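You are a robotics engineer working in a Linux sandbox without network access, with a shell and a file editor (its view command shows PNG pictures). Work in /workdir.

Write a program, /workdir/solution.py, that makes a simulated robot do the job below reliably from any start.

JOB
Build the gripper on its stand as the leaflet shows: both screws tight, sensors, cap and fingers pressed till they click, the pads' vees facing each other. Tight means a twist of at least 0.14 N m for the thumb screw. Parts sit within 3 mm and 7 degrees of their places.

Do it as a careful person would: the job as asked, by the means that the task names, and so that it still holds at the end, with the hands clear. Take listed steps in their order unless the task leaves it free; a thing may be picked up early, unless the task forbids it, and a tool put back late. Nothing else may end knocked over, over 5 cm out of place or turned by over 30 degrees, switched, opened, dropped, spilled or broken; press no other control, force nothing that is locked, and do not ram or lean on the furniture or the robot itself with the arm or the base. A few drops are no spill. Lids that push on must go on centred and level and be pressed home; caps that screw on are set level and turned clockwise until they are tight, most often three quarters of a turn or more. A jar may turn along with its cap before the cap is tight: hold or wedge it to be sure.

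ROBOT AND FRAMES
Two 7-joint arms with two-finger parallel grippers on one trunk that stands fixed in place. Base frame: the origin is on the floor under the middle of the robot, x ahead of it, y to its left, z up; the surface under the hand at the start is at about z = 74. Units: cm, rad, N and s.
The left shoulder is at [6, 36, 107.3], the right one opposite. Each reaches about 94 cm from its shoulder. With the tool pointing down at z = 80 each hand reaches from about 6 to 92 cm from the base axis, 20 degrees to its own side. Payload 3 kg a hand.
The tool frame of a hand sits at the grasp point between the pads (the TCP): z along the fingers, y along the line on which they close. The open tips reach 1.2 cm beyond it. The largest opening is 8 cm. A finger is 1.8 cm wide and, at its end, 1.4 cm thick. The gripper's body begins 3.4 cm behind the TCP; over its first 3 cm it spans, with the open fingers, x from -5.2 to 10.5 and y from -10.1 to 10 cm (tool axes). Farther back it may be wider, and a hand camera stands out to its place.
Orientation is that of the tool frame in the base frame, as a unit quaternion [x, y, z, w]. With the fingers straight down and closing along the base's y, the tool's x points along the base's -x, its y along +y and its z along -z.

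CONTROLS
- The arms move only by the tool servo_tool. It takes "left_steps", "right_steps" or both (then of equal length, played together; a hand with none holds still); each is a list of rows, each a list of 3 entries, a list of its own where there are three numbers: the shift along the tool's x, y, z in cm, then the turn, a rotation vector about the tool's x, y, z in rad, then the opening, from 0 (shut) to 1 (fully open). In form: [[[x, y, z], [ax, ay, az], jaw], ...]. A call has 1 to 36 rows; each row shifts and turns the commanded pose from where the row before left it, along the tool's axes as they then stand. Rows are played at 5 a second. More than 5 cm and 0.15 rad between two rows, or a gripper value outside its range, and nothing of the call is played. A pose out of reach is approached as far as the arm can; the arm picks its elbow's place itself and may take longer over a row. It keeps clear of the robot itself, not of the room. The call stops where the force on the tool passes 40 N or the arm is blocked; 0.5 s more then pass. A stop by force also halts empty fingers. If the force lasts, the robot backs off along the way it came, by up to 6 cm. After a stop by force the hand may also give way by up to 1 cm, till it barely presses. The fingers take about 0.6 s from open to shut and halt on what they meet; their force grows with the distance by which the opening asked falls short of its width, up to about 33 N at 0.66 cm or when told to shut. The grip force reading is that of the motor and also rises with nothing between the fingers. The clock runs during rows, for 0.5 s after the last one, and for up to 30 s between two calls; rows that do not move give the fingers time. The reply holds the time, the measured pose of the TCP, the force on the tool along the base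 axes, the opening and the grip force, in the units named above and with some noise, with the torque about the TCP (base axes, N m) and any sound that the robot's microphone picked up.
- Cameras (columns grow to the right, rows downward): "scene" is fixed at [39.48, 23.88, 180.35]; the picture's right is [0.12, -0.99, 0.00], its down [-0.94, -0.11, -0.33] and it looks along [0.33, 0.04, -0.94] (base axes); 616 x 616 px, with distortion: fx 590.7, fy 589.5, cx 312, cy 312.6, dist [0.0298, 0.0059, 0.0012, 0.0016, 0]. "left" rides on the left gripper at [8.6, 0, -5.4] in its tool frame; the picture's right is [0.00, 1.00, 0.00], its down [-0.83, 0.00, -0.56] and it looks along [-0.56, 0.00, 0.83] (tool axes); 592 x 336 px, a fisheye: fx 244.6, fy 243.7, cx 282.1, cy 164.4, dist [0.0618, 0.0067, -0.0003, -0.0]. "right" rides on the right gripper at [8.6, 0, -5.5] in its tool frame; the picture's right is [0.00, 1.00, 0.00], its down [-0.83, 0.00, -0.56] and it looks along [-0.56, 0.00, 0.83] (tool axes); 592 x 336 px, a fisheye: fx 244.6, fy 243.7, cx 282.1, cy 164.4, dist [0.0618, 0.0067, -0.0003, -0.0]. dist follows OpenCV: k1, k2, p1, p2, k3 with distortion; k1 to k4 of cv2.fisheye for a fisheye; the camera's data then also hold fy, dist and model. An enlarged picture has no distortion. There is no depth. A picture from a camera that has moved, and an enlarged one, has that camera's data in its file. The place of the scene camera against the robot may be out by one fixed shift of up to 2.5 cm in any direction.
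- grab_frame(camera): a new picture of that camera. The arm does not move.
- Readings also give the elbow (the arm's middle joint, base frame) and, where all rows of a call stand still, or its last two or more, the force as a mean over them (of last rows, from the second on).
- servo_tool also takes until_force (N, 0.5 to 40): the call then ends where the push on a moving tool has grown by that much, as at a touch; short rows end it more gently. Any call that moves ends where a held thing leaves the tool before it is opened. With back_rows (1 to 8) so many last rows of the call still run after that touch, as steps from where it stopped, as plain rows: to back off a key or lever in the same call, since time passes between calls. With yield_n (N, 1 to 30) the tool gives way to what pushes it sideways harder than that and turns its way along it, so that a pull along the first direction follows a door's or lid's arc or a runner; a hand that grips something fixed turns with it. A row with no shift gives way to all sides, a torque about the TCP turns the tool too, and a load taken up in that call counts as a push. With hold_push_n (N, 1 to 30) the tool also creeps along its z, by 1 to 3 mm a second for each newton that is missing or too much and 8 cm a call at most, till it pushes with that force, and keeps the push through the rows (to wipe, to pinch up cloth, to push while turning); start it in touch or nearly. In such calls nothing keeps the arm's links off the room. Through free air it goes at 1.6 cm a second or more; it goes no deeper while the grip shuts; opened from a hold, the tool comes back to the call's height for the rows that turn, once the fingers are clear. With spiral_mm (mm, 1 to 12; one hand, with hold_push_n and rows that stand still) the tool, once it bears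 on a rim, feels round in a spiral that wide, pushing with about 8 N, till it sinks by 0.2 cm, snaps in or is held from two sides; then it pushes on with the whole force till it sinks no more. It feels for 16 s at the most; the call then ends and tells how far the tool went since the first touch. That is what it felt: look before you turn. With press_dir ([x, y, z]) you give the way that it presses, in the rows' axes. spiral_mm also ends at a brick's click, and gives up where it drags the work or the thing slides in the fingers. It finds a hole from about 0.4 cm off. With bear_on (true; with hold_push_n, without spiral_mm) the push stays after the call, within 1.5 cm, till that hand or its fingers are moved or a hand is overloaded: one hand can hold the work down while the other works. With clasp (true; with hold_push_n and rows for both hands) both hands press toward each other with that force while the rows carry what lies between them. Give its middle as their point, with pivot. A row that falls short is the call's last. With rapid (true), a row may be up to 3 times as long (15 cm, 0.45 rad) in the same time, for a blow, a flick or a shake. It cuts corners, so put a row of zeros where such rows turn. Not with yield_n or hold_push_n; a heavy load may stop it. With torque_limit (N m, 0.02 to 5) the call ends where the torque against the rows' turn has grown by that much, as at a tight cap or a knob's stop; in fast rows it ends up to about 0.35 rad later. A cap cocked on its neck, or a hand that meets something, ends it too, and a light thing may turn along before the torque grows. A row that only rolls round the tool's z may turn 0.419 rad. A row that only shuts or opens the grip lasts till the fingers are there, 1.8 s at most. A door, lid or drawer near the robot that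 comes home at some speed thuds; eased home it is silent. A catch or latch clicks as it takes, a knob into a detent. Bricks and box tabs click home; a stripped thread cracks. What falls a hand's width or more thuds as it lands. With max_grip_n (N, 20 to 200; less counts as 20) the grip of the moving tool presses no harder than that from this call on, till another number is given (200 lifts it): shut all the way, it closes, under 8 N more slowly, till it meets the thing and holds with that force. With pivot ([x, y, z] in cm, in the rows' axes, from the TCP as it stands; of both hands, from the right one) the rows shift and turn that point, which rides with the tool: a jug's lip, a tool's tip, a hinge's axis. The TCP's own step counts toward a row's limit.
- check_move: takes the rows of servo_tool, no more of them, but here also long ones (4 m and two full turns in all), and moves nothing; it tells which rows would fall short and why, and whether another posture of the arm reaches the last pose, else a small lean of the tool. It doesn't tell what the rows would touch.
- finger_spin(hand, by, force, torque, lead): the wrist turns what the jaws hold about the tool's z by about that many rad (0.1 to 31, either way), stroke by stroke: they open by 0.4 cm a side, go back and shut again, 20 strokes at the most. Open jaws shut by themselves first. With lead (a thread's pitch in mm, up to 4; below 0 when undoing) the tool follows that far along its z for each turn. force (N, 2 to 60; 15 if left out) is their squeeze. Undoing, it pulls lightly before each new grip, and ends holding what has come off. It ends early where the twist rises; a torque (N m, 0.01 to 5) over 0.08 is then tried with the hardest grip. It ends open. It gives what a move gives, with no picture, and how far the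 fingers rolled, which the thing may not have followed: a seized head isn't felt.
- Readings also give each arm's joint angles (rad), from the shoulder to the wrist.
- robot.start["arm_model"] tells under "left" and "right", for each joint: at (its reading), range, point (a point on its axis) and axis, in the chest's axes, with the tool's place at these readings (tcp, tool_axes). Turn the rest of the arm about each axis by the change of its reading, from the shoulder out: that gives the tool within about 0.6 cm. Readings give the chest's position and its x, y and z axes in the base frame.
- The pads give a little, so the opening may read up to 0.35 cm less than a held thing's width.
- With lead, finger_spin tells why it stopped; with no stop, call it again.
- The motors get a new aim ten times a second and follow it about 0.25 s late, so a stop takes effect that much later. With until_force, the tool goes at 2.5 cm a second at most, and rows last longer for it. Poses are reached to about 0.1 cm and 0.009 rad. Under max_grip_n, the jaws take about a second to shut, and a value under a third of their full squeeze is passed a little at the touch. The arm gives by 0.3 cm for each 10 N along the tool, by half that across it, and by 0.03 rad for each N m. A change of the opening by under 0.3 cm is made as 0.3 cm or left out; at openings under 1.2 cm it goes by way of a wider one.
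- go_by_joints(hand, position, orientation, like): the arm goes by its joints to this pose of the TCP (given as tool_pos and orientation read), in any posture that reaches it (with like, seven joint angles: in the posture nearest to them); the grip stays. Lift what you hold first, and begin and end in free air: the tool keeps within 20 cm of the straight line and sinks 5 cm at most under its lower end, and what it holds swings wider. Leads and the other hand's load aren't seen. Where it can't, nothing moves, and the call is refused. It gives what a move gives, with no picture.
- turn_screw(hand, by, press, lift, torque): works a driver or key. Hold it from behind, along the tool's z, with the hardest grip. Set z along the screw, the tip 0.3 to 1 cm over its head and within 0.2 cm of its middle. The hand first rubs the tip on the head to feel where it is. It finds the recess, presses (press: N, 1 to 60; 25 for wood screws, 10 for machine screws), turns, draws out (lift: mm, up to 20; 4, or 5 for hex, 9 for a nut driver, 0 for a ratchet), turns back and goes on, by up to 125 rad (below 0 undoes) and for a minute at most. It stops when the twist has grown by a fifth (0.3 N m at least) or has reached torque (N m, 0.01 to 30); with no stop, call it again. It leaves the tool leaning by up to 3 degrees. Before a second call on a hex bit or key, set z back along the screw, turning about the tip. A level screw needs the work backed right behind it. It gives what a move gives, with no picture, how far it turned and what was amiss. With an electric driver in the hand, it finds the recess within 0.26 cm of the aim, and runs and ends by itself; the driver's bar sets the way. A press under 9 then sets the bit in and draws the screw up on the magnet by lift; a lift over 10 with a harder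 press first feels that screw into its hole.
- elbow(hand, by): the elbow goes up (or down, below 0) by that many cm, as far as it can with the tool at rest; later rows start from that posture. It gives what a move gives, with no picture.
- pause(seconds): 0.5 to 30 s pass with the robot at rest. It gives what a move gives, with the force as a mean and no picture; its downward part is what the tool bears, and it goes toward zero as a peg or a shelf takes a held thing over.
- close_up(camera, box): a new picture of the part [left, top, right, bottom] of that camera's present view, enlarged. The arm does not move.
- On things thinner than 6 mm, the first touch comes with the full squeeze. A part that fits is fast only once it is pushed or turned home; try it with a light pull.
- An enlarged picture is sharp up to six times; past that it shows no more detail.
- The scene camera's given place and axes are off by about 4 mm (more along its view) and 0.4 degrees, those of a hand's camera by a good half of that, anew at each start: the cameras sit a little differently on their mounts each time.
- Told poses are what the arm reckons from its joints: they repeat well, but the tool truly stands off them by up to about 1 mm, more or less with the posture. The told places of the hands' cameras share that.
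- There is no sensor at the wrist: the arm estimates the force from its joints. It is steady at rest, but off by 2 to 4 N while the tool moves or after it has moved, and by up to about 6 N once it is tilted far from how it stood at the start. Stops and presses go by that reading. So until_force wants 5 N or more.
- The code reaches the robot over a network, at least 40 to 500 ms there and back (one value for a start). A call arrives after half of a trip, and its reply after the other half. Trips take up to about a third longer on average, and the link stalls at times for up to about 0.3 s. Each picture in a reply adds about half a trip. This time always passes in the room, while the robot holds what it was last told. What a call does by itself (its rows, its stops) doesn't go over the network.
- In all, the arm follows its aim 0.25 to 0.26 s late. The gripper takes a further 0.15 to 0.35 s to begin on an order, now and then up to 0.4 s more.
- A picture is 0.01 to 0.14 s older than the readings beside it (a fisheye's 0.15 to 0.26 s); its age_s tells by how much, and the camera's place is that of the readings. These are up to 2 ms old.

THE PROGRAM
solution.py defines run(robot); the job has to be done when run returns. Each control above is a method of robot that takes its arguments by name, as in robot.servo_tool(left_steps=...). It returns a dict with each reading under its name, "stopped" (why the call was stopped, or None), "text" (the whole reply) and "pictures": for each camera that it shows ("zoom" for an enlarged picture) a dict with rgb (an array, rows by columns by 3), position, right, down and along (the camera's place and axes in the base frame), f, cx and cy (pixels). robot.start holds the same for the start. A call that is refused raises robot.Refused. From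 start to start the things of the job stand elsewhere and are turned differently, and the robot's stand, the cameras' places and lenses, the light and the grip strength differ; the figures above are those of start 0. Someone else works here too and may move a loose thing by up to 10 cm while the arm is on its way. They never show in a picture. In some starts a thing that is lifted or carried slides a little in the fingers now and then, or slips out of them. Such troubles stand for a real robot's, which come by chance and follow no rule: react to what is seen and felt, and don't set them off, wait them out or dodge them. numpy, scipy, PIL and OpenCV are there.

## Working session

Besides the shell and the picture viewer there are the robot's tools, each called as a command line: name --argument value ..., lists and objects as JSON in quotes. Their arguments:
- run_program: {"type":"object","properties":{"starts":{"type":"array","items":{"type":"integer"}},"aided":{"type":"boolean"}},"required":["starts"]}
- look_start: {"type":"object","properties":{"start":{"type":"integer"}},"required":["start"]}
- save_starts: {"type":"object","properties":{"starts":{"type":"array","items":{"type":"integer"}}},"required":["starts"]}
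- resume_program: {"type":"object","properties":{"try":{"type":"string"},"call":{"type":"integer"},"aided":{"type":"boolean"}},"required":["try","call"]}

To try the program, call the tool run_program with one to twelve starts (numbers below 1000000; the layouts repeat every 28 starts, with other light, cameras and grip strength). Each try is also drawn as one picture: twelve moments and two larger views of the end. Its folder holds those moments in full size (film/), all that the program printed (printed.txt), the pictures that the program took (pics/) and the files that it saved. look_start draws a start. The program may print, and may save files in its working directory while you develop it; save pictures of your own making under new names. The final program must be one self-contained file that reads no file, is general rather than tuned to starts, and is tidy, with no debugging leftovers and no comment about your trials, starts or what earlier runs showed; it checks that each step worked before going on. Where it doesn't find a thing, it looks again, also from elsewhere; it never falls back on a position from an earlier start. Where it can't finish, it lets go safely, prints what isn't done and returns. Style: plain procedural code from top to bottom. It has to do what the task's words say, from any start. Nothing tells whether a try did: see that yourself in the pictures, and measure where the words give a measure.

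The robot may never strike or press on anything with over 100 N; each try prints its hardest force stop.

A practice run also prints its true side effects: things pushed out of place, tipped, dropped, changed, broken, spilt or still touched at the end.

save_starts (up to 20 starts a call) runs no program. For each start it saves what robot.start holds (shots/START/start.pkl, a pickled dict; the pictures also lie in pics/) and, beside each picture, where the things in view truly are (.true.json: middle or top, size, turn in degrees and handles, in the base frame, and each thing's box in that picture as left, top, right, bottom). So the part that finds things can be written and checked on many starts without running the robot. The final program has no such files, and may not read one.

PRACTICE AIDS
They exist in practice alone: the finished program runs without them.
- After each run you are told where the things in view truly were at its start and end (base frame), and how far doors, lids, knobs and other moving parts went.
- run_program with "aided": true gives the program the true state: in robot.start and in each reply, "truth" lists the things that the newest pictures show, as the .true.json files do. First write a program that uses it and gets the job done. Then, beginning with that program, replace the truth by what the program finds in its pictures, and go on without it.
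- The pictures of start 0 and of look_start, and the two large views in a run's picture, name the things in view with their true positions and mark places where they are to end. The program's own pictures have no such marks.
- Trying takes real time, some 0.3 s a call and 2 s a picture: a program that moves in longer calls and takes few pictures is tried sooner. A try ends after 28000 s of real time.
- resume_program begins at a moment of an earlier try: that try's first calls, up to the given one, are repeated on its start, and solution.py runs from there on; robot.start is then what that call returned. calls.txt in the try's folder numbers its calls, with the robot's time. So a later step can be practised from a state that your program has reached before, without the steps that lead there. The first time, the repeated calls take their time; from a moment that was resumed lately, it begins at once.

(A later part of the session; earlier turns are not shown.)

```bash
cd /workdir; cat src/60_plan.py
```

```text
# ------------------------------------------------------------------ planning a grasp

# Where a part is held to be mounted: x and z of the point, closing line, width there, how far the tips pass the point.
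HOLDS = {"housing": [(0, 3.9, "y", 5.6, 0.9)], "piston": [(0, 3.1, "y", 1.0, 0.5)], "bush": [(0, 0.7, "y", 2.36, 0.35)],
         "wedge": [(0, 1.0, "y", 2.4, 0.35)], "jaw": [(0, 2.8, line, 1.0, 0.6) for line in "yx"],
         "cover": [(x, 0.3, "y", 5.6, 0.2) for x in (0, -2, 2, -4, 4)], "screw": [(0, 3.35, "y", 1.82, 0.6)],
         "cap": [(0, 1.1, "y", 1.6, 0.45)], "sensor": [(0, 3.1, "y", 1.28, 0.55)], "finger": [(0, 3.8, "y", 1.67, 0.7)],
         "pad": [(0.2, 1.0, "y", 2.2, 0.7), (0.22, 1.0, "x", 2.04, 0.7)]}
# Further holds, good for moving it about on the table.
SPARE_HOLDS = {"housing": [(0, 2.4, "z", 4.8, 0.5), (-2.5, 3.9, "y", 5.6, 0.9), (2.5, 3.9, "y", 5.6, 0.9)],
               "piston": [(0, 1.79, "z", 3.58, 0.4)], "bush": [(0, 0.5, "z", 1.0, 0.4)],
               "jaw": [(0, 0.8, "y", 2.46, 0.5)], "screw": [(0, 1.95, "z", 3.9, 0.5), (0, 2.0, "y", 1.32, 0.5)],
               "cap": [(0, 0.79, "z", 1.58, 0.4)], "sensor": [(0, 1.9, "z", 3.8, 0.5), (0, 1.0, "y", 0.8, 0.5)],
               "finger": [(0, 2.95, "z", 5.9, 0.6), (0, 0.9, "y", 1.98, 0.6)], "pad": [(0.1, 0.89, "z", 1.78, 0.5)]}
CLOSING = {"x": turn(Z, 90) @ DOWN, "y": DOWN, "z": turn(X, 90) @ DOWN}
# How far above its seat a part first meets anything, and how far above it the hand lets go.
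ENTRY = {"housing": 0.9, "piston": 3.8, "bush": 2.4, "wedge": 1.4, "jaw": 1.4, "cover": 1.9, "screw": 1.2, "cap": 0.4,
         "sensor": 2.0, "finger": 1.25, "pad": 1.3}
LET_GO = {"bush": 0.75, "wedge": 0.85, "screw": 0.6, "sensor": 0.4, "finger": 0.2}
# By how many degrees a part may lean when it is let go on the table.
TIPPING = {"screw": 50, "sensor": 45, "wedge": 40, "jaw": 40, "bush": 40}
PITCHES = (0, -7, 7, -14, 14, -20, 21, 27, 33, 39, 45)
HOVER = 4.5


def pitch_of(pose):
    return np.degrees(np.arctan2(pose[2, 0], -pose[2, 2]))


def fit_depth(hold, pose, floor):
    """Set the hold as deep as wanted, or as the surface under the part allows; tells whether that is deep enough."""
    pinch = hold["pinch"] @ turn(X, hold["roll"])
    span = hold["width"] / 2 + 1.8
    tips = apply(pose @ pinch, grid([-0.8, 0.8], [-span, span], [0]))[:, 2].min()
    hold["depth"] = min(hold["wanted"], (tips - floor - 0.08) / -(pose @ pinch)[2, 2])
    hold["grasp"] = pinch @ shift(z=hold["depth"] - TIP)
    skin = apply(inv(hold["grasp"]), SHAPES[hold["name"][0]]["skin"])
    between = skin[(np.abs(skin[:, 0]) < 0.9) & (np.abs(skin[:, 2] - TIP + 0.9) < 0.9), 1]
    hold["width"] = max([hold["width"], *2 * np.abs(between)])
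    hold["cost"] += 2 * (hold["wanted"] - hold["depth"]) + 1.5 * world["bad holds"].count(hold["name"][:4])
    return hold["depth"] > (0.1 if hold["wanted"] > 0.5 else -0.15)


def possible_holds(kind, pose, places, rolls=(0,)):
    """Holds from above on a part at this pose: (pose spun to suit the hold, hold)."""
    floor = lowest(kind, pose) + 0.4 * (kind == "cap" and pose[2, 3] > TABLE + 2)
    for place in places:
        aside, height, line, width, wanted = place
        for spin in spins(kind)[:1 if line == "z" else None]:
            for flip in (0, 180) if line == "z" or REPEATS[kind] == 1 else (0,):
                spun, base = pose @ spin, shift(aside, 0, height) @ CLOSING[line] @ turn(Z, flip)
                if abs((spun @ base)[2, 1]) > (0.13 if REPEATS[kind] > 4 and line != "z" else 0.26):
                    continue
                plumb = -pitch_of(spun @ base)
                for pitch, roll in grid(PITCHES, rolls):
                    angle = round(wrap(pitch + plumb * (abs(plumb) > 15)))
                    hold = {"pinch": base @ turn(Y, angle), "roll": roll, "width": width, "least": width - 0.4,
                            "wanted": wanted, "angle": angle, "name": (kind, aside, height, line, flip, angle),
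                            "cost": abs(pitch) / 30 + abs(roll) / 5 + abs(aside) / 5 + 0.7 * (place not in HOLDS[kind])}
                    if fit_depth(hold, spun, floor):
                        yield spun, hold


def rough_holds(kind, pose):
    """Pinches from any side, in which the part may turn as the fingers shut; best near a line that it is held along."""
    shape, places = SHAPES[kind], HOLDS[kind] + SPARE_HOLDS.get(kind, [])
    lines = np.array([(spin @ CLOSING[place[2]])[:3, 1] for place in places for spin in spins(kind)])
    for yaw, pitch, aside in grid(range(0, 360, 12), PITCHES, (0, -0.5, 0.5)):
        pinch = inv(pose) @ tool_pose(apply(pose, shape["middle"]), yaw, pitch) @ shift(x=aside)
        span = apply(inv(pinch), shape["corners"])[:, 1]
        askew = np.arccos(min(np.abs(lines @ pinch[:3, 1]).max(), 1))
        hold = {"pinch": pinch @ shift(y=(span.min() + span.max()) / 2), "roll": 0, "width": np.ptp(span), "least": 0.5,
                "wanted": 0.6, "name": (kind, "rough", aside, np.argmax(np.abs(pinch[:3, 1]))),
                "cost": 2 + abs(pitch) / 30 + abs(aside) + 2 * askew + np.ptp(span) / 5}
        if hold["width"] < 7 and fit_depth(hold, pose, lowest(kind, pose)):
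            yield pose, hold


def trouble(hand, poses, width, points, least=0.05):
    """How awkward it is to pass through the poses (inf: not possible)."""
    ease = min(posture(hand, pose)[2] for pose in poses)
    if ease < 0 or apply(poses[0], hand_shape(round(width, 1))["corners"][48:])[:, 2].min() < TABLE:
        return np.inf
    gap = 3
    for pose in poses:
        gap = min(gap, clearance(hand, pose, width, points, floor=TABLE - 1))
        if gap < least:
            return np.inf
    return 0.5 * max(1 - ease, 0) + 1.5 * max(0.7 - gap, 0)


def near(points, pose, radius=34):
    return points[np.linalg.norm(points - pose[:3, 3], axis=1) < radius]


def approach(hand, tool, width, points):
    """Cost of taking or leaving a part on the table with the tool there, and the opening to do it with."""
    poses = [tool, tool @ shift(z=-1.5), tool @ shift(z=-HOVER), raised(tool, 3)]
    for room, extra in ((1.5, 0), (0.7, 0.6)):
        cost = trouble(hand, poses, width + room, points)
        if cost < np.inf:
            break
    return cost + extra, width + room


def best_placing(hand, kind, hold, seat, points):
    """Cost of putting a held part in its seat, and the seat spun to suit."""
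    options = [(np.inf, None)]
    for spun in [seat @ spin for spin in spins(kind)] if -25 < hold["angle"] < 85 else []:
        tool = raised(spun, LET_GO.get(kind, 0)) @ hold["grasp"]
        poses = [tool, raised(tool, 1), raised(tool, ENTRY[kind] + 2)]
        options.append((abs(hold["angle"]) / 15 + trouble(hand, poses, hold["width"] + 0.8, points), spun))
    return min(options, key=lambda option: option[0])


def plan_mounting(kind, pose, seat, points, placings):
    """The best way for one hand to take a part and put it in its seat, or None; placings keeps what is worked out."""
    best, at_part, at_seat = None, near(points, pose), near(points, seat)
    for spun, hold in sorted(possible_holds(kind, pose, HOLDS[kind]), key=lambda pair: pair[1]["cost"]):
        for hand in HANDS:
            cost = hold["cost"] + 0.2 * (hand != world["busy"])
            if posture(hand, spun @ hold["grasp"])[2] < 0:
                continue
            key = (hand, hold["name"], round(hold["depth"], 1))
            if key not in placings:
                placings[key] = best_placing(hand, kind, hold, seat, at_seat)
            cost += placings[key][0]
            if cost < (best["cost"] - 0.05 if best else np.inf):
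                more, opening = approach(hand, spun @ hold["grasp"], hold["width"], at_part)
                if cost + more < (best["cost"] if best else np.inf):
                    best = {"cost": cost + more, "hand": hand, "hold": hold, "pose": spun, "opening": opening,
                            "goal": placings[key][1]}
    return best


def possible_picks(kind, pose, points):
    """Ways to take a part from where it lies, the best first; a sideways lean or a rough pinch only if it must be."""
    points, places, picks = near(points, pose), HOLDS[kind] + SPARE_HOLDS.get(kind, []), []
    for holds in [possible_holds(kind, pose, places, rolls) for rolls in ((0,), (-6, 6), (-12, 12))] + [
            rough_holds(kind, pose)]:
        for spun, hold in holds:
            for hand in HANDS:
                cost, opening = approach(hand, spun @ hold["grasp"], hold["width"], points)
                if cost < np.inf:
                    picks.append({"cost": cost + hold["cost"], "hand": hand, "hold": hold, "pose": spun, "opening": opening})
        if picks and min(pick["cost"] for pick in picks) < 5:
            break
    return sorted(picks, key=lambda pick: pick["cost"])


def leaving_poses(kind, hold, way):
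    """How a held part can be set down to lie this way: (cost, its pose over the origin, its pose in the tool frame).
    It may be left leaning a little, to tip over by itself."""
    grasp, options = hold["pinch"] @ shift(z=hold["depth"] - TIP), []
    for tool in [lying(kind, way) @ spin @ grasp for spin in spins(kind)]:
        for excess in np.sign(pitch_of(tool)) * np.arange(0, TIPPING.get(kind, 25) + 1, 5) if abs(tool[2, 1]) < 0.2 else []:
            pose = tool @ turn(Y, -excess) @ inv(grasp)
            pose = raised(pose, -lowest(kind, pose))
            corners = apply(pose @ grasp, hand_shape(1.0)["corners"])[:, 2]
            if corners[48:].min() > 0.2 and lean(pose @ grasp) < 65:
                tips = apply(pose @ grasp, grid([-0.8, 0.8], [0], [TIP]))[:, 2].min()
                options.append((abs(excess) / 8 + lean(tool) / 30, raised(pose, max(0.05 - tips, 0)), grasp))
                break
    return sorted(options, key=lambda option: option[0])[:1]


def crowding(thing, points, spots):
    """How badly each spot (x, y) suits a thing, being near others, near the edge or far out; and the room it leaves."""
    room = cKDTree(points[:, :2]).query(spots)[0] - thing["shape"]["radius"]
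    tall = points[points[:, 2] > TABLE + 4, :2]
    cost = 0.8 * np.maximum(4.5 - room, 0) + 0.2 * np.maximum(14 - cKDTree(tall).query(spots)[0], 0)
    cost += 0.25 * np.maximum(world["front"] + 15 - spots[:, 0], 0) + 0.4 * np.maximum(spots[:, 0] - 80, 0)
    return cost + sum(3 * (np.linalg.norm(spots - bad, axis=1) < 8) for bad in world["bad spots"]), room


def free_spots(thing, points, anchor):
    """Places on the table with room for a thing, the roomy ones near the anchor first."""
    spots = grid(np.arange(world["front"] + 5, 80, 2.5), np.arange(-35, 50, 2.5))
    spots = spots[spots[:, 1] > things_of("stand")[0]["pose"][1, 3] - 50]
    cost, room = crowding(thing, points, spots)
    cost += np.linalg.norm(spots - anchor[:2], axis=1) / 15
    return [(cost[k], np.r_[spots[k], TABLE]) for k in np.argsort(cost) if room[k] > 1]


def plan_setting_down(thing, picks, way, points, anchor, suits=lambda pose: 0):
    """The best of the picks with a place to set the part down; suits(pose) is the cost of going on from there."""
    kind, best, tried = thing["kind"], None, 0
    options = [(pick["cost"] + cost, pick, pose, grasp) for pick in picks
               for cost, pose, grasp in leaving_poses(kind, pick["hold"], way)]
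    options = [sorted([o for o in options if o[1]["hand"] == hand], key=lambda o: o[0])[:4] for hand in HANDS]
    for spot_cost, spot in free_spots(thing, points, anchor) if any(options) else []:
        tried += bool(best)
        if tried > 2:
            break
        around = near(points, frame(spot))
        for place in [frame(spot) @ turn(Z, yaw) for yaw in range(0, 360, 30)]:
            later = None
            for cost, pick, pose, grasp in options[0] + options[1]:
                if best and cost + spot_cost >= best["cost"] or later == np.inf:
                    continue
                cost += spot_cost + approach(pick["hand"], place @ pose @ grasp, pick["hold"]["width"], around)[0]
                if cost < np.inf and later is None:
                    later = suits(place @ lying(kind, way))
                if cost + (later or 0) < (best["cost"] if best else np.inf):
                    best = dict(pick, cost=cost + later, goal=place @ pose, rest=place @ lying(kind, way))
    return best


def plan_moving(thing, points, seat=None):
    """How to get a part to where it can be mounted from, or else a step nearer to that; None if it can't be taken."""
    kind, placings = thing["kind"], {}
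    picks, ways = possible_picks(kind, thing["pose"], obstacles([thing])), LIES.get(kind, [(X, 0)])

    def suits(pose):
        plan = plan_mounting(kind, pose, seat, points, placings)
        return plan["cost"] if plan else np.inf

    plan = seat is not None and plan_setting_down(thing, picks, ways[0], points, middle_of(thing), suits)
    between = (arms["left"]["shoulder"] + arms["right"]["shoulder"]) / 2 + 56 * X
    for way in sorted(ways, key=lambda way: abs(abs(way[1]) - ways[0][1])):
        plan = plan or plan_setting_down(thing, picks, way, points, middle_of(thing) if seat is None else between)
    return plan


def pushing_poses(thing, way, length, points):
    """Hands, with the pose from which their closed fingertips can push a thing that far along a way; the best first."""
    skin, options = apply(thing["pose"], thing["shape"]["skin"]), []
    for yaw, pitch in grid(range(0, 360, 45), PITCHES[::2]):
        pose = tool_pose(middle_of(thing), heading(way) + yaw, pitch)
        pose = raised(pose, TABLE + 0.15 - apply(pose, grid([-0.8, 0.8], [0], [TIP]))[:, 2].min())
        for _ in range(40):
            if clearance("left", pose, 0, skin, floor=TABLE - 3) < 0.3:
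                pose = frame(-0.3 * way) @ pose
        stroke = [frame(step * way) @ pose for step in np.linspace(0, length + 0.5, 2 + length // 3)]
        for hand in HANDS:
            cost = trouble(hand, stroke + [raised(stroke[0], 3), raised(stroke[-1], 3)], 0, points)
            if cost < np.inf:
                options.append((cost + abs(pitch) / 20 + (yaw % 90 > 0), hand, pose))
    return sorted(options, key=lambda option: option[0])


def plan_pushing(thing, points):
    """Hand, first pose and stroke of a push that gets a thing out of a tight or far place; None if there is none."""
    skin, middle, tree = apply(thing["pose"], thing["shape"]["skin"]), middle_of(thing), cKDTree(points)
    gap, strokes = min(tree.query(skin)[0].min() - 0.1, 0.8), [(X, 0)]
    for way in [turn(Z, bearing)[:3, 0] for bearing in range(0, 360, 15)]:
        free = next((step for step in range(1, 16) if tree.query(skin + step * way)[0].min() < gap), 16)
        strokes += [(way, length) for length in (2, 5, 9, 14) if length < free]
    costs = crowding(thing, points, np.array([(middle + length * way)[:2] for way, length in strokes]))[0]
    for k in np.argsort(costs + [length / 12 for _, length in strokes]):
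        options = pushing_poses(thing, *strokes[k], near(points, frame(middle), 45)) if costs[k] < costs[0] - 0.3 else []
        if options:
            return options[0][1], options[0][2], (strokes[k][1] + 0.5) * strokes[k][0]
```

```bash
cd /workdir; cat src/70_work.py
```

```text
# ------------------------------------------------------------------ taking a part and putting it in

IN_HAND = (0.03, 0.03, 0.08, 0.01, 0.02, 0.01)
BODY_PLAY = (0.2, 0.2, 0.02, 0.002, 0.002, 0.02)
PART_PLAY = (0.15, 0.15, 0.005, 0.002, 0.002, 0.02)
SEATED = (0.12, 0.12, 0.02, 0.02, 0.02, 0.03)
SLIDING = ("jaw", "finger", "pad")
TWIST = 0.17  # N m


def others_than(*things):
    return placed([other for other in world["things"] if not any(other is thing for thing in things)])


def channel():
    """The direction in which the jaws slide."""
    return world["built"]["stand"]["pose"][:3, 0]


def look_at(hand, thing):
    """Refit a loose thing from where the hand is; tells whether it is still (about) where it was."""
    kind, shape, others, middle = thing["kind"], thing["shape"], others_than(thing), middle_of(thing)
    view = picture_of(hand, middle, shape["radius"] + 2)
    finds = [settle(kind, [view], thing["pose"], others)]
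    if finds[0][0] < 0.65:
        offsets, view["open"] = grid(np.arange(-2, 2, 0.1), np.arange(-2, 2, 0.1), [0]), uncovered(view, others)
        turned = [about(middle, turn(Z, yaw)) @ thing["pose"] for yaw in range(-24, 25, 6)]
        scores = np.array([slide_search(view, edge_flow(view, 4), shape, pose, offsets) for pose in turned])
        k, n = np.unravel_index(np.argmax(scores), scores.shape)
        guesses = [pose for _, pose in pose_guesses(kind, [view], np.r_[middle[:2], TABLE], LIES.get(kind, []))[:7]]
        for guess in [frame(offsets[n]) @ turned[k]] + guesses:
            score, pose = settle(kind, [view], guess, others)
            finds.append((score - 0.04, pose))
    score, pose = best_find(view, shape, finds)
    dbg("look", kind, (finds[0][0], score), apply(pose, shape["middle"]) - middle, "TRUE", err(thing, pose))  #dbg
    show(view, [(shape, pose)])  #dbg
    if score < 0.85 * sure(kind):
        world["mirages"].append((kind, middle))
        forget(thing)
        raise Setback("the %s is not where it was" % kind)
    swing = np.degrees(np.linalg.norm(rotvec(inv(thing["pose"]) @ pose)))
    thing["pose"] = pose
    return np.linalg.norm(middle_of(thing) - middle) < 0.5 and swing < 7


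def held_pose(hand):
    return arms[hand]["pose"] @ arms[hand]["in_hand"]


def tool_at(hand, pose):
    """Where the tool is when what it holds is at this pose."""
    return pose @ inv(arms[hand]["in_hand"])


def lag(hand):
    """The shift that makes up for how the hand stands off its aim."""
    return frame(arms[hand]["aim"][:3, 3] - arms[hand]["pose"][:3, 3])


def take(thing, plan):
    """Grasp a part as planned and lift it; False if it lies otherwise than the plan had it.
    The hold counts as a bad one until the part is off the table."""
    hand, hold = plan["hand"], plan["hold"]
    arm = arms[hand]
    take_turn(hand)
    thing["pose"] = plan["pose"]
    travel(hand, thing["pose"] @ hold["grasp"] @ shift(z=-HOVER), plan["opening"])
    if not look_at(hand, thing):
        return False
    tool = thing["pose"] @ hold["grasp"]
    move(hand, [lag(hand) @ tool @ shift(z=-2.5)], rest=1)
    for _ in range(3):
        touched = move(hand, [lag(hand) @ tool], step=1, rest=1, until_force=8)["stopped"]
        short = np.linalg.norm(arm["pose"][:3, 3] - tool[:3, 3])
        dbg("at part", apply(inv(tool), arm["pose"][:3, 3]), bool(touched))  #dbg
        if touched or short < 0.15:
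            break
    if short < 0.4:
        grip(hand, 0)
    dbg("width", arm["width"], hold["width"])  #dbg
    world["bad holds"].append(hold["name"][:4])
    if not hold["least"] < arm["width"] < hold["width"] + 0.2:
        raise Setback("the fingers did not get hold of the %s" % thing["kind"])
    pinch = inv(arm["pose"]) @ thing["pose"] @ hold["pinch"]
    squared = frame(pinch[:3, 3] * [1, 0, 1]) @ turn(Y, np.degrees(rotvec(pinch)[1]))
    arm.update(held=thing, in_hand=squared @ inv(hold["pinch"]), hold=hold, held_width=arm["width"])
    move(hand, [raised(arm["aim"], 2)], step=1)
    world["bad holds"].pop()
    return True


def fit_in_hand(hand, view, knocked):
    """Refit the held part, which may have slid along the fingers, and swivelled if it has knocked on something."""
    arm = arms[hand]
    thing, tool, before = arm["held"], arm["pose"], held_pose(hand)
    shape, pinch, doubt = thing["shape"], apply(tool, 0.7 * Z), [0.4, 0, 0.1]
    slides = grid(np.arange(-0.6, 0.61, 0.1), [0], np.arange(-0.6, 1.21, 0.05))
    flow, guesses = edge_flow(view, 3) * uncovered(view, [], 1)[..., None], [before]
    for swivel in range(-48, 49, 4) if knocked else [0]:
        guess = about(pinch, turn(tool[:3, 1], swivel)) @ before
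        scores = slide_search(view, flow, shape, guess, slides @ tool[:3, :3].T) - np.abs(slides) @ doubt
        guesses.append(frame(tool[:3, :3] @ slides[np.argmax(scores)]) @ guess)
    fits = [fit_pose([view], shape, guess, IN_HAND, (8, 6, 4, 3), others_than(thing), tool[:3, :3]) for guess in guesses]
    supports, lengths = np.array([edge_support(view, shape, fit, view["hand"]) for fit in fits]).T
    merits = (supports - 0.3) * lengths / max(lengths[0], 1)
    for k, change in enumerate(fit @ inv(before) for fit in fits):
        merits[k] -= np.abs((apply(change, pinch) - pinch) @ tool[:3, :3]) @ doubt + 0.15 * np.linalg.norm(rotvec(change))
    pose = fits[np.argmax(merits) if merits.max() > merits[0] + 0.08 else 0]
    dbg("in hand", apply(pose - before, shape["middle"]) @ tool[:3, :3], "ray 0", np.degrees(rotvec(inv(tool) @ pose @ inv(arm["in_hand"])))[1], (merits[0], merits.max()), "TRUE", err(thing, before, tool))  #dbg
    keep("hand", view, thing, before, tool=tool, hold=arm["hold"], knocked=knocked)  #dbg
    arm["in_hand"] = inv(tool) @ pose


def refit(view, thing, spread, hiding):
    """The pose of a thing in the picture (as it was, if too little of it shows), and how well that is borne out."""
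    finds = [(0, thing["pose"], 0)]
    for slide in (0, -0.3, 0.3) if thing["kind"] in SLIDING else (0,):
        seen = fit_pose([view], thing["shape"], frame(slide * channel()) @ thing["pose"], spread, (12, 8, 5, 3, 3), hiding)
        support, length = edge_support(view, thing["shape"], seen, view["hand"] + hiding)
        dbg("refit", thing["kind"], seen[:3, 3] - thing["pose"][:3, 3], np.degrees(rotvec(inv(thing["pose"]) @ seen))[2], support, int(length))  #dbg
        if support > 0.35 and length > 15:
            finds.append((support - abs(slide) * (0.1 + 10 / length), seen, support))
    return max(finds, key=lambda find: find[0])[1:]


def align(view, load=(), host=None):
    """Lay the gripper, as far as it is built, on the picture, and then the part of it that is worked on."""
    built = world["built"]
    body = built.get("cover") or built.get("housing") or built["stand"]
    change = refit(view, body, BODY_PLAY, others_than(body, *load) + placed(load))[0] @ inv(body["pose"])
    for thing in built.values():
        thing["pose"] = change @ thing["pose"]
    if host and host is not body:
        host["pose"] = refit(view, host, PART_PLAY, others_than(host, *load) + placed(load))[0]


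def sighting_pose(hand, over, mouth, points):
    """A hand that holds a part from the side hides the mouth of the seat: where near there it does so least."""
    arm, options = arms[hand], []
    shape, ahead = arm["held"]["shape"], unit(over[:3, 2] * [1, 1, 0])
    marks = apply(mouth, grid([-0.6, 0, 0.6], [-0.6, 0, 0.6], [0]))
    for offset in grid((0, 2.2), (0, -1.6, 1.6), (0, 1)):
        pose = frame(offset @ [ahead, over[:3, 1], Z]) @ over
        eye, hiding = (pose @ CAMERA)[:3, 3], [(hand_shape(round(arm["width"], 1), False), pose), (shape, pose @ arm["in_hand"])]
        cost = np.any([hidden(*other, eye, marks) for other in hiding], 0).mean() + 0.05 * np.linalg.norm(offset)
        cost += 2 * max(0.7 - clearance(hand, pose, arm["width"], points, (shape, arm["in_hand"])), 0)
        options.append((cost + 2 * (posture(hand, pose)[2] < 0), pose))
    dbg("sighting", min(options, key=lambda option: option[0])[0], apply(inv(over), min(options, key=lambda option: option[0])[1][:3, 3]))  #dbg
    return min(options, key=lambda option: option[0])[1]


def sight(hand, host, seat, knocked):
    """Hold the part over its seat, or beside it, and refit both it and its host."""
    arm = arms[hand]
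    thing = arm["held"]
    kind, mouth = thing["kind"], raised(host["pose"] @ seat, ENTRY[thing["kind"]])
    over = tool_at(hand, raised(mouth, 1.2))
    points, sideways = near(obstacles([thing]), over), lean(over) > 45
    travel(hand, sighting_pose(hand, over, mouth, points) if sideways else over)
    view = picture_of(hand, held_pose(hand)[:3, 3] - Z, 7.5 if sideways else max(thing["shape"]["radius"] + 2, 5))
    fit_in_hand(hand, view, knocked)
    thing["pose"] = held_pose(hand)
    align(view, [thing], host)
    show(view, [(thing["shape"], held_pose(hand)), (host["shape"], host["pose"])], others_than(host, thing))  #dbg
    way = [tool_at(hand, raised(host["pose"] @ seat, rise)) for rise in (LET_GO.get(kind, 0) + 0.2, ENTRY[kind] + 1.2)]
    if trouble(hand, way, arm["width"], points, -0.1) == np.inf:
        raise Setback("the %s sits too badly in the fingers" % kind)
    if sideways or knocked:
        move(hand, [raised(way[1], max(arm["aim"][2, 3] - way[1][2, 3], 0)), way[1]], rest=1)


def let_go(hand, pose, room):
    """Open the fingers; the part is then taken to be at this pose."""
    arm = arms[hand]
    arm["held"]["pose"], arm["held"] = pose, None
    grip(hand, arm["width"] + room, rest=2)


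def set_down(hand, plan):
    """Put the held part on the table as planned."""
    arm = arms[hand]
    world["bad spots"].append(plan["goal"][:2, 3])
    travel(hand, tool_at(hand, raised(plan["goal"], 1.5)))
    world["bad spots"].pop()
    move(hand, [tool_at(hand, raised(plan["goal"], -0.05))], step=0.4, rest=1, until_force=6)
    arm["held"]["moved"] = True
    let_go(hand, plan["rest"], 1.4)
    move(hand, [arm["aim"] @ shift(z=-HOVER)], step=2)


def push(thing, hand, start, stroke):
    """Slide a thing along the table with the closed fingertips; it then has to be found anew."""
    take_turn(hand)
    travel(hand, raised(start, 3), 0)
    if not move(hand, [lag(hand) @ start], step=0.5, rest=1, until_force=8)["stopped"]:
        move(hand, [frame(stroke) @ arms[hand]["aim"]], step=0.5, until_force=14)
    dbg("pushed", arms[hand]["pose"][:3, 3] - start[:3, 3], stroke, arms[hand]["force"])  #dbg
    back = frame(-0.5 * unit(stroke)) @ arms[hand]["aim"]
    move(hand, [back, raised(back, 3)], step=1)
    forget(thing)


def put_in(hand, host, seat):
    """Lower the held part into its seat (given in the frame of its host) and let go."""
    arm = arms[hand]
    thing = arm["held"]
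    kind = thing["kind"]
    entry, drop = ENTRY[kind], LET_GO.get(kind, 0)
    deep = drop + (0.15 if kind in ("bush", "wedge", "cap") else 0.35)

    def aim(height):
        return tool_at(hand, raised(host["pose"] @ seat, height))

    def offset():
        return held_pose(hand)[:3, 3] - (host["pose"] @ seat)[:3, 3]

    for miss in (0, 0.15, -0.15):
        sight(hand, host, seat, miss != 0)
        aside = frame(miss * unit((arm["pose"][:3, 0] - arm["pose"][:3, 2]) * [1, 1, 0]))
        move(hand, [aside @ lag(hand) @ aim(entry + 0.4)], rest=1)
        dbg("entry", offset())  #dbg
        bottom = aside @ lag(hand) @ aim(drop - 0.2 * (lean(arm["aim"]) < 45))
        reply = move(hand, [bottom], step=0.4, rest=1, until_force=7)
        dbg("down", offset(), arm["force"], extra(reply))  #dbg
        down = (-arm["aim"][2, :3]).tolist()
        if kind == "finger" and offset()[2] > deep:
            move(hand, [arm["aim"]], rest=6, hold_push_n=8, press_dir=down)
            dbg("pushing", offset(), arm["force"])  #dbg
        home = offset()[2] < deep and kind != "cap"
        if not home and (kind != "bush" or offset()[2] < 1.5):
            reply = move(hand, [arm["aim"]], rest=3, hold_push_n=22 if kind == "cap" else 8, spiral_mm=4, press_dir=down)
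            dbg("spiral", offset(), arm["force"], extra(reply))  #dbg
            sunk = offset()[2] < deep + 0.25 * (kind == "screw" and "sank" in (reply["stopped"] or ""))
            home = sunk and np.linalg.norm(offset()[:2]) < 0.65 or clicked()
        if home:
            break
        move(hand, [raised(arm["aim"], entry + 1.2 - offset()[2])], step=0.5, rest=1)
    else:
        raise Setback("the %s does not go in" % kind)
    let_go(hand, host["pose"] @ seat, 0.9)
    thing["loose"], world["built"][world["step"]] = False, thing
    move(hand, [raised(arm["aim"], entry + 2)], step=1.5)


def seated(view, thing, rises):
    """How well a picture shows a part in its seat, at which of the rises above its place, and how far aside."""
    finds = []
    for rise in rises:
        standing = dict(thing, pose=raised(thing["pose"], rise))
        pose, support = refit(view, standing, SEATED, others_than(thing))
        aside = apply(pose - standing["pose"], thing["shape"]["middle"])
        support *= np.sqrt(colour_support(view, thing["shape"], pose, view["hand"] + others_than(thing)))
        finds.append((support - 2 * np.linalg.norm(aside) ** 2 * (thing["kind"] not in SLIDING), rise, aside * [1, 1, 0]))
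    return max(finds, key=lambda find: find[0])


def confirm(hand, thing):
    """See from where the hand is, or else from above, that a part sits in its seat; gives its rise above its place."""
    for postures in (None, [(135, 15), (90, 15), (45, 15), (0, 15)], [(0, 15), (45, 15), (90, 15)]):
        if postures:
            look_down(hand, middle_of(thing), 24, postures)
        view = picture_of(hand, middle_of(thing), 6)
        align(view)
        support, rise, aside = seated(view, thing, RISES.get(thing["kind"], (0,)))
        dbg("confirm", thing["kind"], support, rise, aside, "TRUE", err(thing))  #dbg
        keep("seat", view, thing, thing["pose"])  #dbg
        show(view, [(thing["shape"], frame(aside + rise * Z) @ thing["pose"])], others_than(thing))  #dbg
        if support > sure(thing["kind"]):
            thing["pose"] = frame(aside) @ thing["pose"]
            return rise
    forget(thing)
    raise Setback("the %s is not in its seat" % thing["kind"])


def clicked():
    return world["step"] in world["fast"]


def reach_over(point, width, things=()):
    """The hand and pose that best bring the TCP to a point, with the fingers (nearly) straight down."""
    points, options = near(obstacles(things), frame(point)), []
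    for tilt in (0, 2, 4, 6, 9):
        for hand in HANDS:
            outward = unit((point - arms[hand]["shoulder"]) * [1, 1, 0])
            for yaw in range(0, 360, 15):
                pose = about(point, turn(np.cross(outward, Z), tilt)) @ tool_pose(point, yaw)
                cost = trouble(hand, [pose, raised(pose, 2)], width, points) + abs(posture(hand, pose)[1] + 45) / 200
                options.append((cost + 0.2 * (hand != world["busy"]) + tilt / 2, hand, pose))
        if min(option[0] for option in options) < np.inf:
            return min(options, key=lambda option: option[0])[1:]
    raise Setback("no hand can reach there")


def press(thing):
    """Push a part home with the closed fingertips, till it clicks."""
    top = apply(thing["pose"], Z * thing["shape"]["size"][2])
    hand, pose = reach_over(top + TIP * Z, 0, [thing])
    take_turn(hand)
    travel(hand, raised(pose, 2.5), 0)
    confirm(hand, thing)
    pose = frame(apply(thing["pose"], Z * thing["shape"]["size"][2]) - top) @ pose
    travel(hand, raised(pose, 2.5), 0)
    for depth, force in ((1.2, 28), (2.2, 36)):
        reply = move(hand, [lag(hand) @ raised(pose, -depth)], step=0.3, until_force=force)
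        dbg("press", arms[hand]["pose"][:3, 3] - pose[:3, 3], arms[hand]["force"], extra(reply))  #dbg
        move(hand, [raised(pose, 2.5)], rest=1)
        if clicked():
            return
    forget(thing)
    raise Setback("the %s does not click" % thing["kind"])


def tighten(thing):
    """Turn a thumb screw in until it is down and the twist has risen."""
    hand, pose = reach_over(apply(thing["pose"], 4.8 * Z), 2.8, [thing])
    arm = arms[hand]
    take_turn(hand)
    travel(hand, raised(pose, 3), 3.2)
    rise = confirm(hand, thing)
    pose = frame(apply(thing["pose"], (4.1 + rise) * Z), pose[:3, :3])
    travel(hand, raised(pose, 3), 3.2)
    move(hand, [lag(hand) @ pose], step=0.5, until_force=7)
    for _ in range(6):
        reply = call("finger_spin", hand=hand, by=20, force=40, torque=TWIST, lead=1.25)
        dbg("spin", arm["pose"][:3, 3] - pose[:3, 3], extra(reply))  #dbg
        tight = "torque" in (reply["stopped"] or "")
        if tight:
            break
    arm["aim"], arm["opening"] = arm["pose"], arm["width"]
    if tight:
        # The twist reads roughly, so a last stroke with the hardest grip makes sure of it.
        move(hand, [raised(arm["aim"], pose[2, 3] - rise - arm["aim"][2, 3]) @ turn(Z, -25)], 2.8)
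        grip(hand, 0, rest=2)
        move(hand, [arm["aim"] @ turn(Z, a) for a in range(5, 26, 5)])
        grip(hand, 3.2, rest=2)
    move(hand, [raised(arm["aim"], 3)])
    if confirm(hand, thing) > 0.2 or not tight:
        forget(thing)
        raise Setback("the screw does not get tight")


def centre(finger):
    """A jaw has play in its channel: if it has slid, shut the hand on its finger at the place where that belongs."""
    def belongs():
        along = (finger["pose"] - world["built"]["cover"]["pose"])[:3, 3] @ channel()
        return frame((np.sign(along) * JAW_PLACE - along) * channel()) @ finger["pose"]

    picks = [(pick["hand"], pick["opening"], inv(belongs()) @ pick["pose"] @ pick["hold"]["grasp"])
             for pick in possible_picks("finger", belongs(), obstacles([finger]))
             if abs((pick["pose"] @ pick["hold"]["grasp"])[:3, 1] @ channel()) > 0.95]
    for hand, opening, grasp in picks[:1] * 2:
        take_turn(hand)
        travel(hand, raised(belongs() @ grasp, 4), opening)
        confirm(hand, finger)
        dbg("centre", (finger["pose"] - belongs())[:3, 3], "TRUE", err(finger), err(world["built"]["cover"]))  #dbg
        if np.linalg.norm((finger["pose"] - belongs())[:3, 3]) < 0.1:
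            return
        travel(hand, raised(belongs() @ grasp, 4), opening)
        if not move(hand, [lag(hand) @ belongs() @ grasp], step=1, rest=1, until_force=8)["stopped"]:
            grip(hand, 0, rest=2)
            dbg("centred", arms[hand]["force"], arms[hand]["width"])  #dbg
            grip(hand, opening, rest=2)
            finger["pose"] = belongs()
        move(hand, [raised(arms[hand]["aim"], 4)], step=1.5)
```

```bash
cd /workdir; cat src/80_main.py; cat ex_common.py
```

```text
# ------------------------------------------------------------------ looking round


def look_down(hand, point, distance, postures):
    """A picture of the table round a point, in the first of the postures (yaw, pitch) that can be reached."""
    take_turn(hand)
    for yaw, pitch in postures:
        pose = viewpoint(hand, np.r_[point[:2], TABLE], distance, -SIDE[hand] * yaw, pitch)
        if posture(hand, pose)[2] > 0 and clearance(hand, pose, 8, obstacles()) > 2:
            travel(hand, pose, 8)
            return [picture(hand, (170, 0, 395, 225))]
    return []


def survey():
    """Pictures of the whole table from high above, each time from somewhat elsewhere."""
    x, distance, yaw, pitch = [(70, 42, 135, 22), (74, 34, 60, 8), (66, 34, 160, 10), (76, 34, 10, 12)][world["surveys"] % 4]
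    world["surveys"] += 1
    views = []
    for hand in sorted(HANDS, key=lambda hand: hand != world["busy"]):
        for y in (12, 30, 48) if hand == "left" else (-6, -24, -42):
            views += look_down(hand, np.array([x, y]), distance, [(yaw, pitch), (135, 22), (90, 22)])
    return views


def review(views):
    """Refit the loose things that the pictures should show, and forget those that are gone."""
    for thing in [thing for thing in world["things"] if thing["loose"]]:
        middle = middle_of(thing)
        showing = [view for view in views_of(views, middle, 25) if not any(
            hidden(*other, view["pose"][:3, 3], middle[None])[0] for other in view["hand"] + others_than(thing))]
        if showing:
            score, thing["pose"] = settle(thing["kind"], showing, thing["pose"], others_than(thing))
            if score < 0.8 * sure(thing["kind"]):
                dbg("gone", thing["kind"], score)  #dbg
                forget(thing)


def missing():
    return [kind for kind, count in COUNTS.items() if kind in HOLDS and len(things_of(kind)) < count]


def find_in_seat(views, share):
    """The part that is being mounted may have been overlooked in its seat, or have fallen into it."""
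    kind, host, seat = STEPS.get(world["step"], (None,) * 3)
    if kind in missing() and world["step"] not in world["built"]:
        thing = add_thing(kind, world["built"][host]["pose"] @ seat, False)
        supports = [seated(view, thing, RISES.get(kind, (0,)))[0] for view in views_of(views, middle_of(thing))]
        dbg("in seat?", tuple(supports), "TRUE", err(thing))  #dbg
        if supports and np.mean(supports) > share * sure(kind):
            world["built"][world["step"]] = thing
        else:
            forget(thing)


def close_views(point):
    hand = min(HANDS, key=lambda hand: np.linalg.norm(arms[hand]["shoulder"] - point) - 10 * (hand == world["busy"]))
    return (look_down(hand, point, 32, [(135, 22), (90, 22), (45, 22), (0, 10)])
            + look_down(hand, point, 28, [(45, 5), (0, 5), (90, 5)]))


def look_round(point):
    """After a surprise: look over the table round a point and, if a part is missing then, all over it."""
    views = close_views(point)
    review(views)
    find_missing(views, (point[:2] - 16, point[:2] + 16), 9)
    for view in views:  #dbg
        show(view, placed(world["things"]))  #dbg
        keep("round", view, None, point)  #dbg
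    find_in_seat(views, 0.9)
    if missing():
        views = survey()
        review(views)
        find_missing(views, world["area"], 9)
    if missing():
        find_in_seat(close_views(middle_of(world["built"]["stand"])), 0.6)
    dbg("missing", missing())  #dbg


# ------------------------------------------------------------------ the job


def put_away(hand):
    """Set down what the hand holds at a free place."""
    arm = arms[hand]
    thing = arm["held"]
    thing["pose"] = held_pose(hand)
    pick = {"cost": 0, "hand": hand, "hold": arm["hold"]}
    for way in LIES.get(thing["kind"], [(X, 0)]):
        plan = plan_setting_down(thing, [pick], way, obstacles([thing]), middle_of(thing))
        if plan:
            return set_down(hand, plan)
    raise Setback("no place for the %s" % thing["kind"])


def recover():
    """Get the hand free after a setback, and see how things lie now."""
    hand = world["busy"]
    arm = arms[hand]
    spot = arm["pose"][:3, 3]
    if not arm["held"]:
        grip(hand, arm["width"] + 1)
    move(hand, [raised(arm["aim"], np.clip(TABLE + 24 - spot[2], 0.5, 3))], step=0.5, until_force=12)
    if arm["held"]:
        take_turn(hand)
        put_away(hand)
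    look_round(spot)


def persist(step, *arguments):
    """Repeat a step until it gives a result, recovering from what goes wrong."""
    upset, setbacks = False, []
    for _ in range(24):
        try:
            if upset:
                recover()
            upset = False
            if step(*arguments):
                return
        except Setback as setback:
            print("Setback:", setback)
            dbg("!! SETBACK", str(setback), arms[world["busy"]]["pose"][:3, 3])  #dbg
            upset = True
            setbacks.append(str(setback))
            if setbacks.count(str(setback)) > 4:
                raise
    raise Setback("too many tries")


def cheapest(plans):
    return min(plans, key=lambda pair: pair[0]["cost"] if pair[0] else np.inf)


def move_aside(parts, extra, seat=None):
    """Move one of the parts to a better place, or else a thing that is in the way; False if nothing can be moved."""
    plan, thing = cheapest([(plan_moving(part, np.vstack([obstacles([part]), extra]), seat), part) for part in parts])
    for part in parts:
        neighbours = [other for other in world["things"] if other["loose"] and other is not part]
        for other in sorted(neighbours, key=lambda other: np.linalg.norm(middle_of(other) - middle_of(part)))[:4]:
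            if not plan and possible_picks(part["kind"], part["pose"], obstacles([part, other])):
                plan, thing = plan_moving(other, np.vstack([obstacles([other]), extra])), other
    if plan:
        dbg(">> moving the", thing["kind"], plan["hand"], plan["hold"]["name"], plan["rest"][:2, 3])  #dbg
        if take(thing, plan):
            set_down(plan["hand"], plan)
        return True
    for part in parts:
        plan = plan_pushing(part, np.vstack([obstacles([part]), extra]))
        if plan:
            dbg(">> pushing the", part["kind"], plan[0], plan[1][:3, 3], lean(plan[1]), plan[2])  #dbg
            push(part, *plan)
            look_round(middle_of(part) + plan[2])
            return True
    return False


def clear_stand():
    """Move a part that the growing gripper would shut in; tells whether there is no such part left to move."""
    outline = make_shape([box("grey", 11, 5.6, 3, 11), box("grey", 8, 2.2, 11, 15)])
    gripper = apply(things_of("stand")[0]["pose"], outline["skin"])
    loose = [thing for thing in world["things"] if thing["loose"]]
    points = np.vstack([gripper, obstacles(loose)])
    for thing in loose:
        if thing["kind"] != "housing" and not thing["moved"] and np.linalg.norm(middle_of(thing) - gripper.mean(0)) < 20:
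            picks = [pick for pick in possible_picks(thing["kind"], thing["pose"], points) if pick["cost"] < 3.5]
            if not picks and move_aside([thing], gripper):
                return False
    return True


def fit_part(step):
    """Put the part of a step in its seat if one lies ready, or else move one so that it does."""
    kind, host, seat = STEPS[step]
    host, parts = world["built"][host], [thing for thing in things_of(kind) if thing["loose"]]
    if not parts:
        raise Setback("no %s is to be seen" % kind)
    goal = host["pose"] @ seat
    plan, thing = cheapest([(plan_mounting(kind, part["pose"], goal, obstacles([part]), {}), part) for part in parts])
    if not plan:
        if not move_aside(parts, np.zeros((0, 3)), goal):
            raise Setback("the %s cannot be taken" % kind)
        return
    dbg(">>", kind, plan["hand"], plan["hold"]["name"])  #dbg
    if take(thing, plan):
        put_in(plan["hand"], host, inv(host["pose"]) @ plan["goal"])
        thing["pose"] = host["pose"] @ seat


def mount(step):
    """Get on with a step of the leaflet; tells whether it is done."""
    if step not in world["built"]:
        return fit_part(step)
    thing = world["built"][step]
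    if thing["kind"] == "finger":
        centre(thing)
    if thing["kind"] == "screw":
        tighten(thing)
    elif thing["kind"] in RISES and not clicked():
        press(thing)
    else:
        confirm(world["busy"], thing)
    dump(step.replace(" ", "_"))  #dbg
    return True


def begin(robot):
    """Take the first readings and find everything on the table."""
    world["robot"] = robot
    keep_readings(robot.start)
    chest = frame(robot.start["chest position"], np.array(robot.start["chest axes"]).T)
    for hand, arm in arms.items():
        arm.update(aim=arm["pose"], opening=arm["width"], mount=np.eye(4), lens=robot.start["pictures"][hand],
                   shoulder=apply(chest, robot.start["arm_model"][hand]["point"][0]))
    wide_views = []
    for hand, arm in arms.items():
        take_turn(hand)
        travel(hand, tool_pose([58, SIDE[hand] * 18, TABLE + 38], 0, -8), 8)
        calibrate(hand)
        wide_views.append(picture(hand, (114, 0, 450, 336)))
    views = survey()
    for hand, arm in arms.items():
        own = [view for view in views if view["camera"] == hand]
        arm["table"] = np.median([table_colour(view) for view in own], 0)
        for view in own:
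            view["table"] = arm["table"]
    front = world["front"] = find_front_edge(views)
    while not discover("stand", views, ((front + 1, -55), (94, 66)), 1):
        if world["surveys"] > 3:
            raise Setback("the stand is not to be seen")
        views = survey()
    world["built"]["stand"] = things_of("stand")[0]
    stand = world["built"]["stand"]["pose"]
    add_thing("leaflet", find_leaflet(wide_views, stand), False)
    world["area"] = np.array([front + 0.5, stand[1, 3] - 58]), stand[:2, 3] + [21, 58]
    find_missing(views, world["area"])
    dbg("missing", missing())  #dbg
    if missing():
        find_missing(survey(), world["area"], 9)
    dump("survey")  #dbg


def leave():
    """Put down what is held and get the hands clear."""
    for hand in sorted(HANDS, key=lambda hand: hand != world["busy"]):
        try:
            if arms[hand]["held"]:
                put_away(hand)
            park(hand)
        except Setback as setback:
            print("Setback:", setback)


def run(robot):
    to_do = list(STEPS)
    try:
        begin(robot)
        persist(clear_stand)
        while to_do:
            world["step"] = to_do[0]
            persist(mount, to_do[0])
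            to_do.pop(0)
        print("The gripper is built.")
    except Setback as setback:
        print("Not finished (%s). Still to be mounted: %s." % (setback, ", ".join(to_do)))
    leave()


import pickle,time,os,re
np.set_printoptions(precision=2,suppress=True,linewidth=200)
STD=('t:','left_tool','left_ori','left_ft','left_wr','left_gr','left_joint ','left_elb','right_tool','right_ori','right_ft','right_wr','right_gr','right_joint ','right_elb','chest','left joints','right joints','stops so far','truth')
def extra(r): return [l.replace('the force on the tool changed by as much as was asked','FORCE').split('; the commanded')[0] for l in r['text'].split('\n') if not l.startswith(STD) and 'mean force' not in l]
def fmt(a):
    if isinstance(a,(float,np.floating)): return '%.2f'%a
    if isinstance(a,tuple): return '('+' '.join(map(fmt,a))+')'
    return str(a)
def dbg(*a): open('log.txt','a').write('%d:%d '%(NCALL[0],NSHOW[0]+1)+re.sub(r' +',' ',re.sub(r'(?<!\d)0\.(?=\d)','.',' '.join(map(fmt,a)))).replace('stopped in row','row').replace('it sank and bears again, or is held from two sides','SANK').replace('tool went since the first touch','went').replace('the twist at the wrist rose to the torque asked for','TIGHT')+'\n')
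TRUTH={'now':[]}
def err(thing,pose=None,tool=None):
    """true middle minus assumed (in tool axes if given), and true tilt"""
    pose=thing['pose'] if pose is None else pose; m=apply(pose,thing['shape']['middle'])
    C=[t for t in TRUTH['now'] if t['name'].split()[-1].replace('plate','cover')==thing['kind']]
    if not C: return None
    t=min(C,key=lambda t:np.linalg.norm(t['centre']-m)); d=t['centre']-m
    return (d if tool is None else d@tool[:3,:3]),t.get('tilt')
def keep(tag,view,thing,pose,**more):
    v={k:view[k] for k in('pose','f','centre','camera','table')}; v['jpg']=cv2.imencode('.jpg',view['rgb'].astype(np.uint8),[1,95])[1]
    a=arms[view['camera']]
    pickle.dump(dict(more,view=v,tool_pose=view['hand'][0][1],width=a['width'],kind=thing and thing['kind'],pose=pose,truth=TRUTH['now'],step=world['step'],things=[(t['kind'],t['pose'],t['loose']) for t in world['things'] if t is not thing]),open('k_%s_%03d_%d.pkl'%(tag,NCALL[0],NSHOW[0]),'wb'))
NSHOW=[0]
def show(view,items,others=()):
    im=np.ascontiguousarray(view['rgb'].clip(0,255).astype(np.uint8))
    for shape,pose in items:
        idx,o=visible_edges(shape,pose,view['pose'][:3,3],[i for i in items if i[1] is not pose]+list(others)+view['hand'])
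        for p,oo in zip(project(view,apply(pose,shape['edges'][idx,:3])),o):
            if abs(p).max()<5000: cv2.circle(im,(int(p[0]*16),int(p[1]*16)),14,(0,255,255) if oo else (255,0,255),-1,cv2.LINE_AA,4)
    NSHOW[0]+=1; cv2.imwrite('v%03d.jpg'%NSHOW[0],im[...,::-1])
def dump(tag):
    T=world['things']; B={id(t):s for s,t in world['built'].items()}
    pickle.dump({'things':[(t['kind'],t['pose'],t['loose'],B.get(id(t))) for t in T],'area':world.get('area'),'fast':world['fast'],'busy':world['busy'],'arms':{h:{k:a[k] for k in('aim','opening','mount','table','lens') if k in a} for h,a in arms.items()}},open('state_%03d_%s.pkl'%(NCALL[0],tag),'wb'))
def load(path):
    S=pickle.load(open(path,'rb'))
    for k,p,l,b in S['things']:
        t=add_thing(k,p,l)
        if b: world['built'][b]=t
    for k in('area','fast','busy'): world[k]=S[k]
    world['front']=S['area'][0][0]-.5
    for h in arms: arms[h].update(S['arms'][h])
NCALL=[0]; _call=call
def call(name,**a):
    NCALL[0]+=1
    r=_call(name,**a)
    if name=='close_up': TRUTH['now']=r.get('truth') or []
    odd=[l for l in r['text'].split('\n') if l.startswith('heard')]
    if odd or (r['stopped'] and 'until_force' not in a and 'hold_push_n' not in a and name=='servo_tool'): dbg('**',name,odd,(r['stopped'] or '')[:150])
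    return r
def resume(robot,path):
    world['robot']=robot; keep_readings(robot.start)
    for h,a in arms.items(): a['shoulder']=np.array([6,36*SIDE[h],107.3])
    load(path); NCALL[0]=int(os.path.basename(path)[6:9])
```

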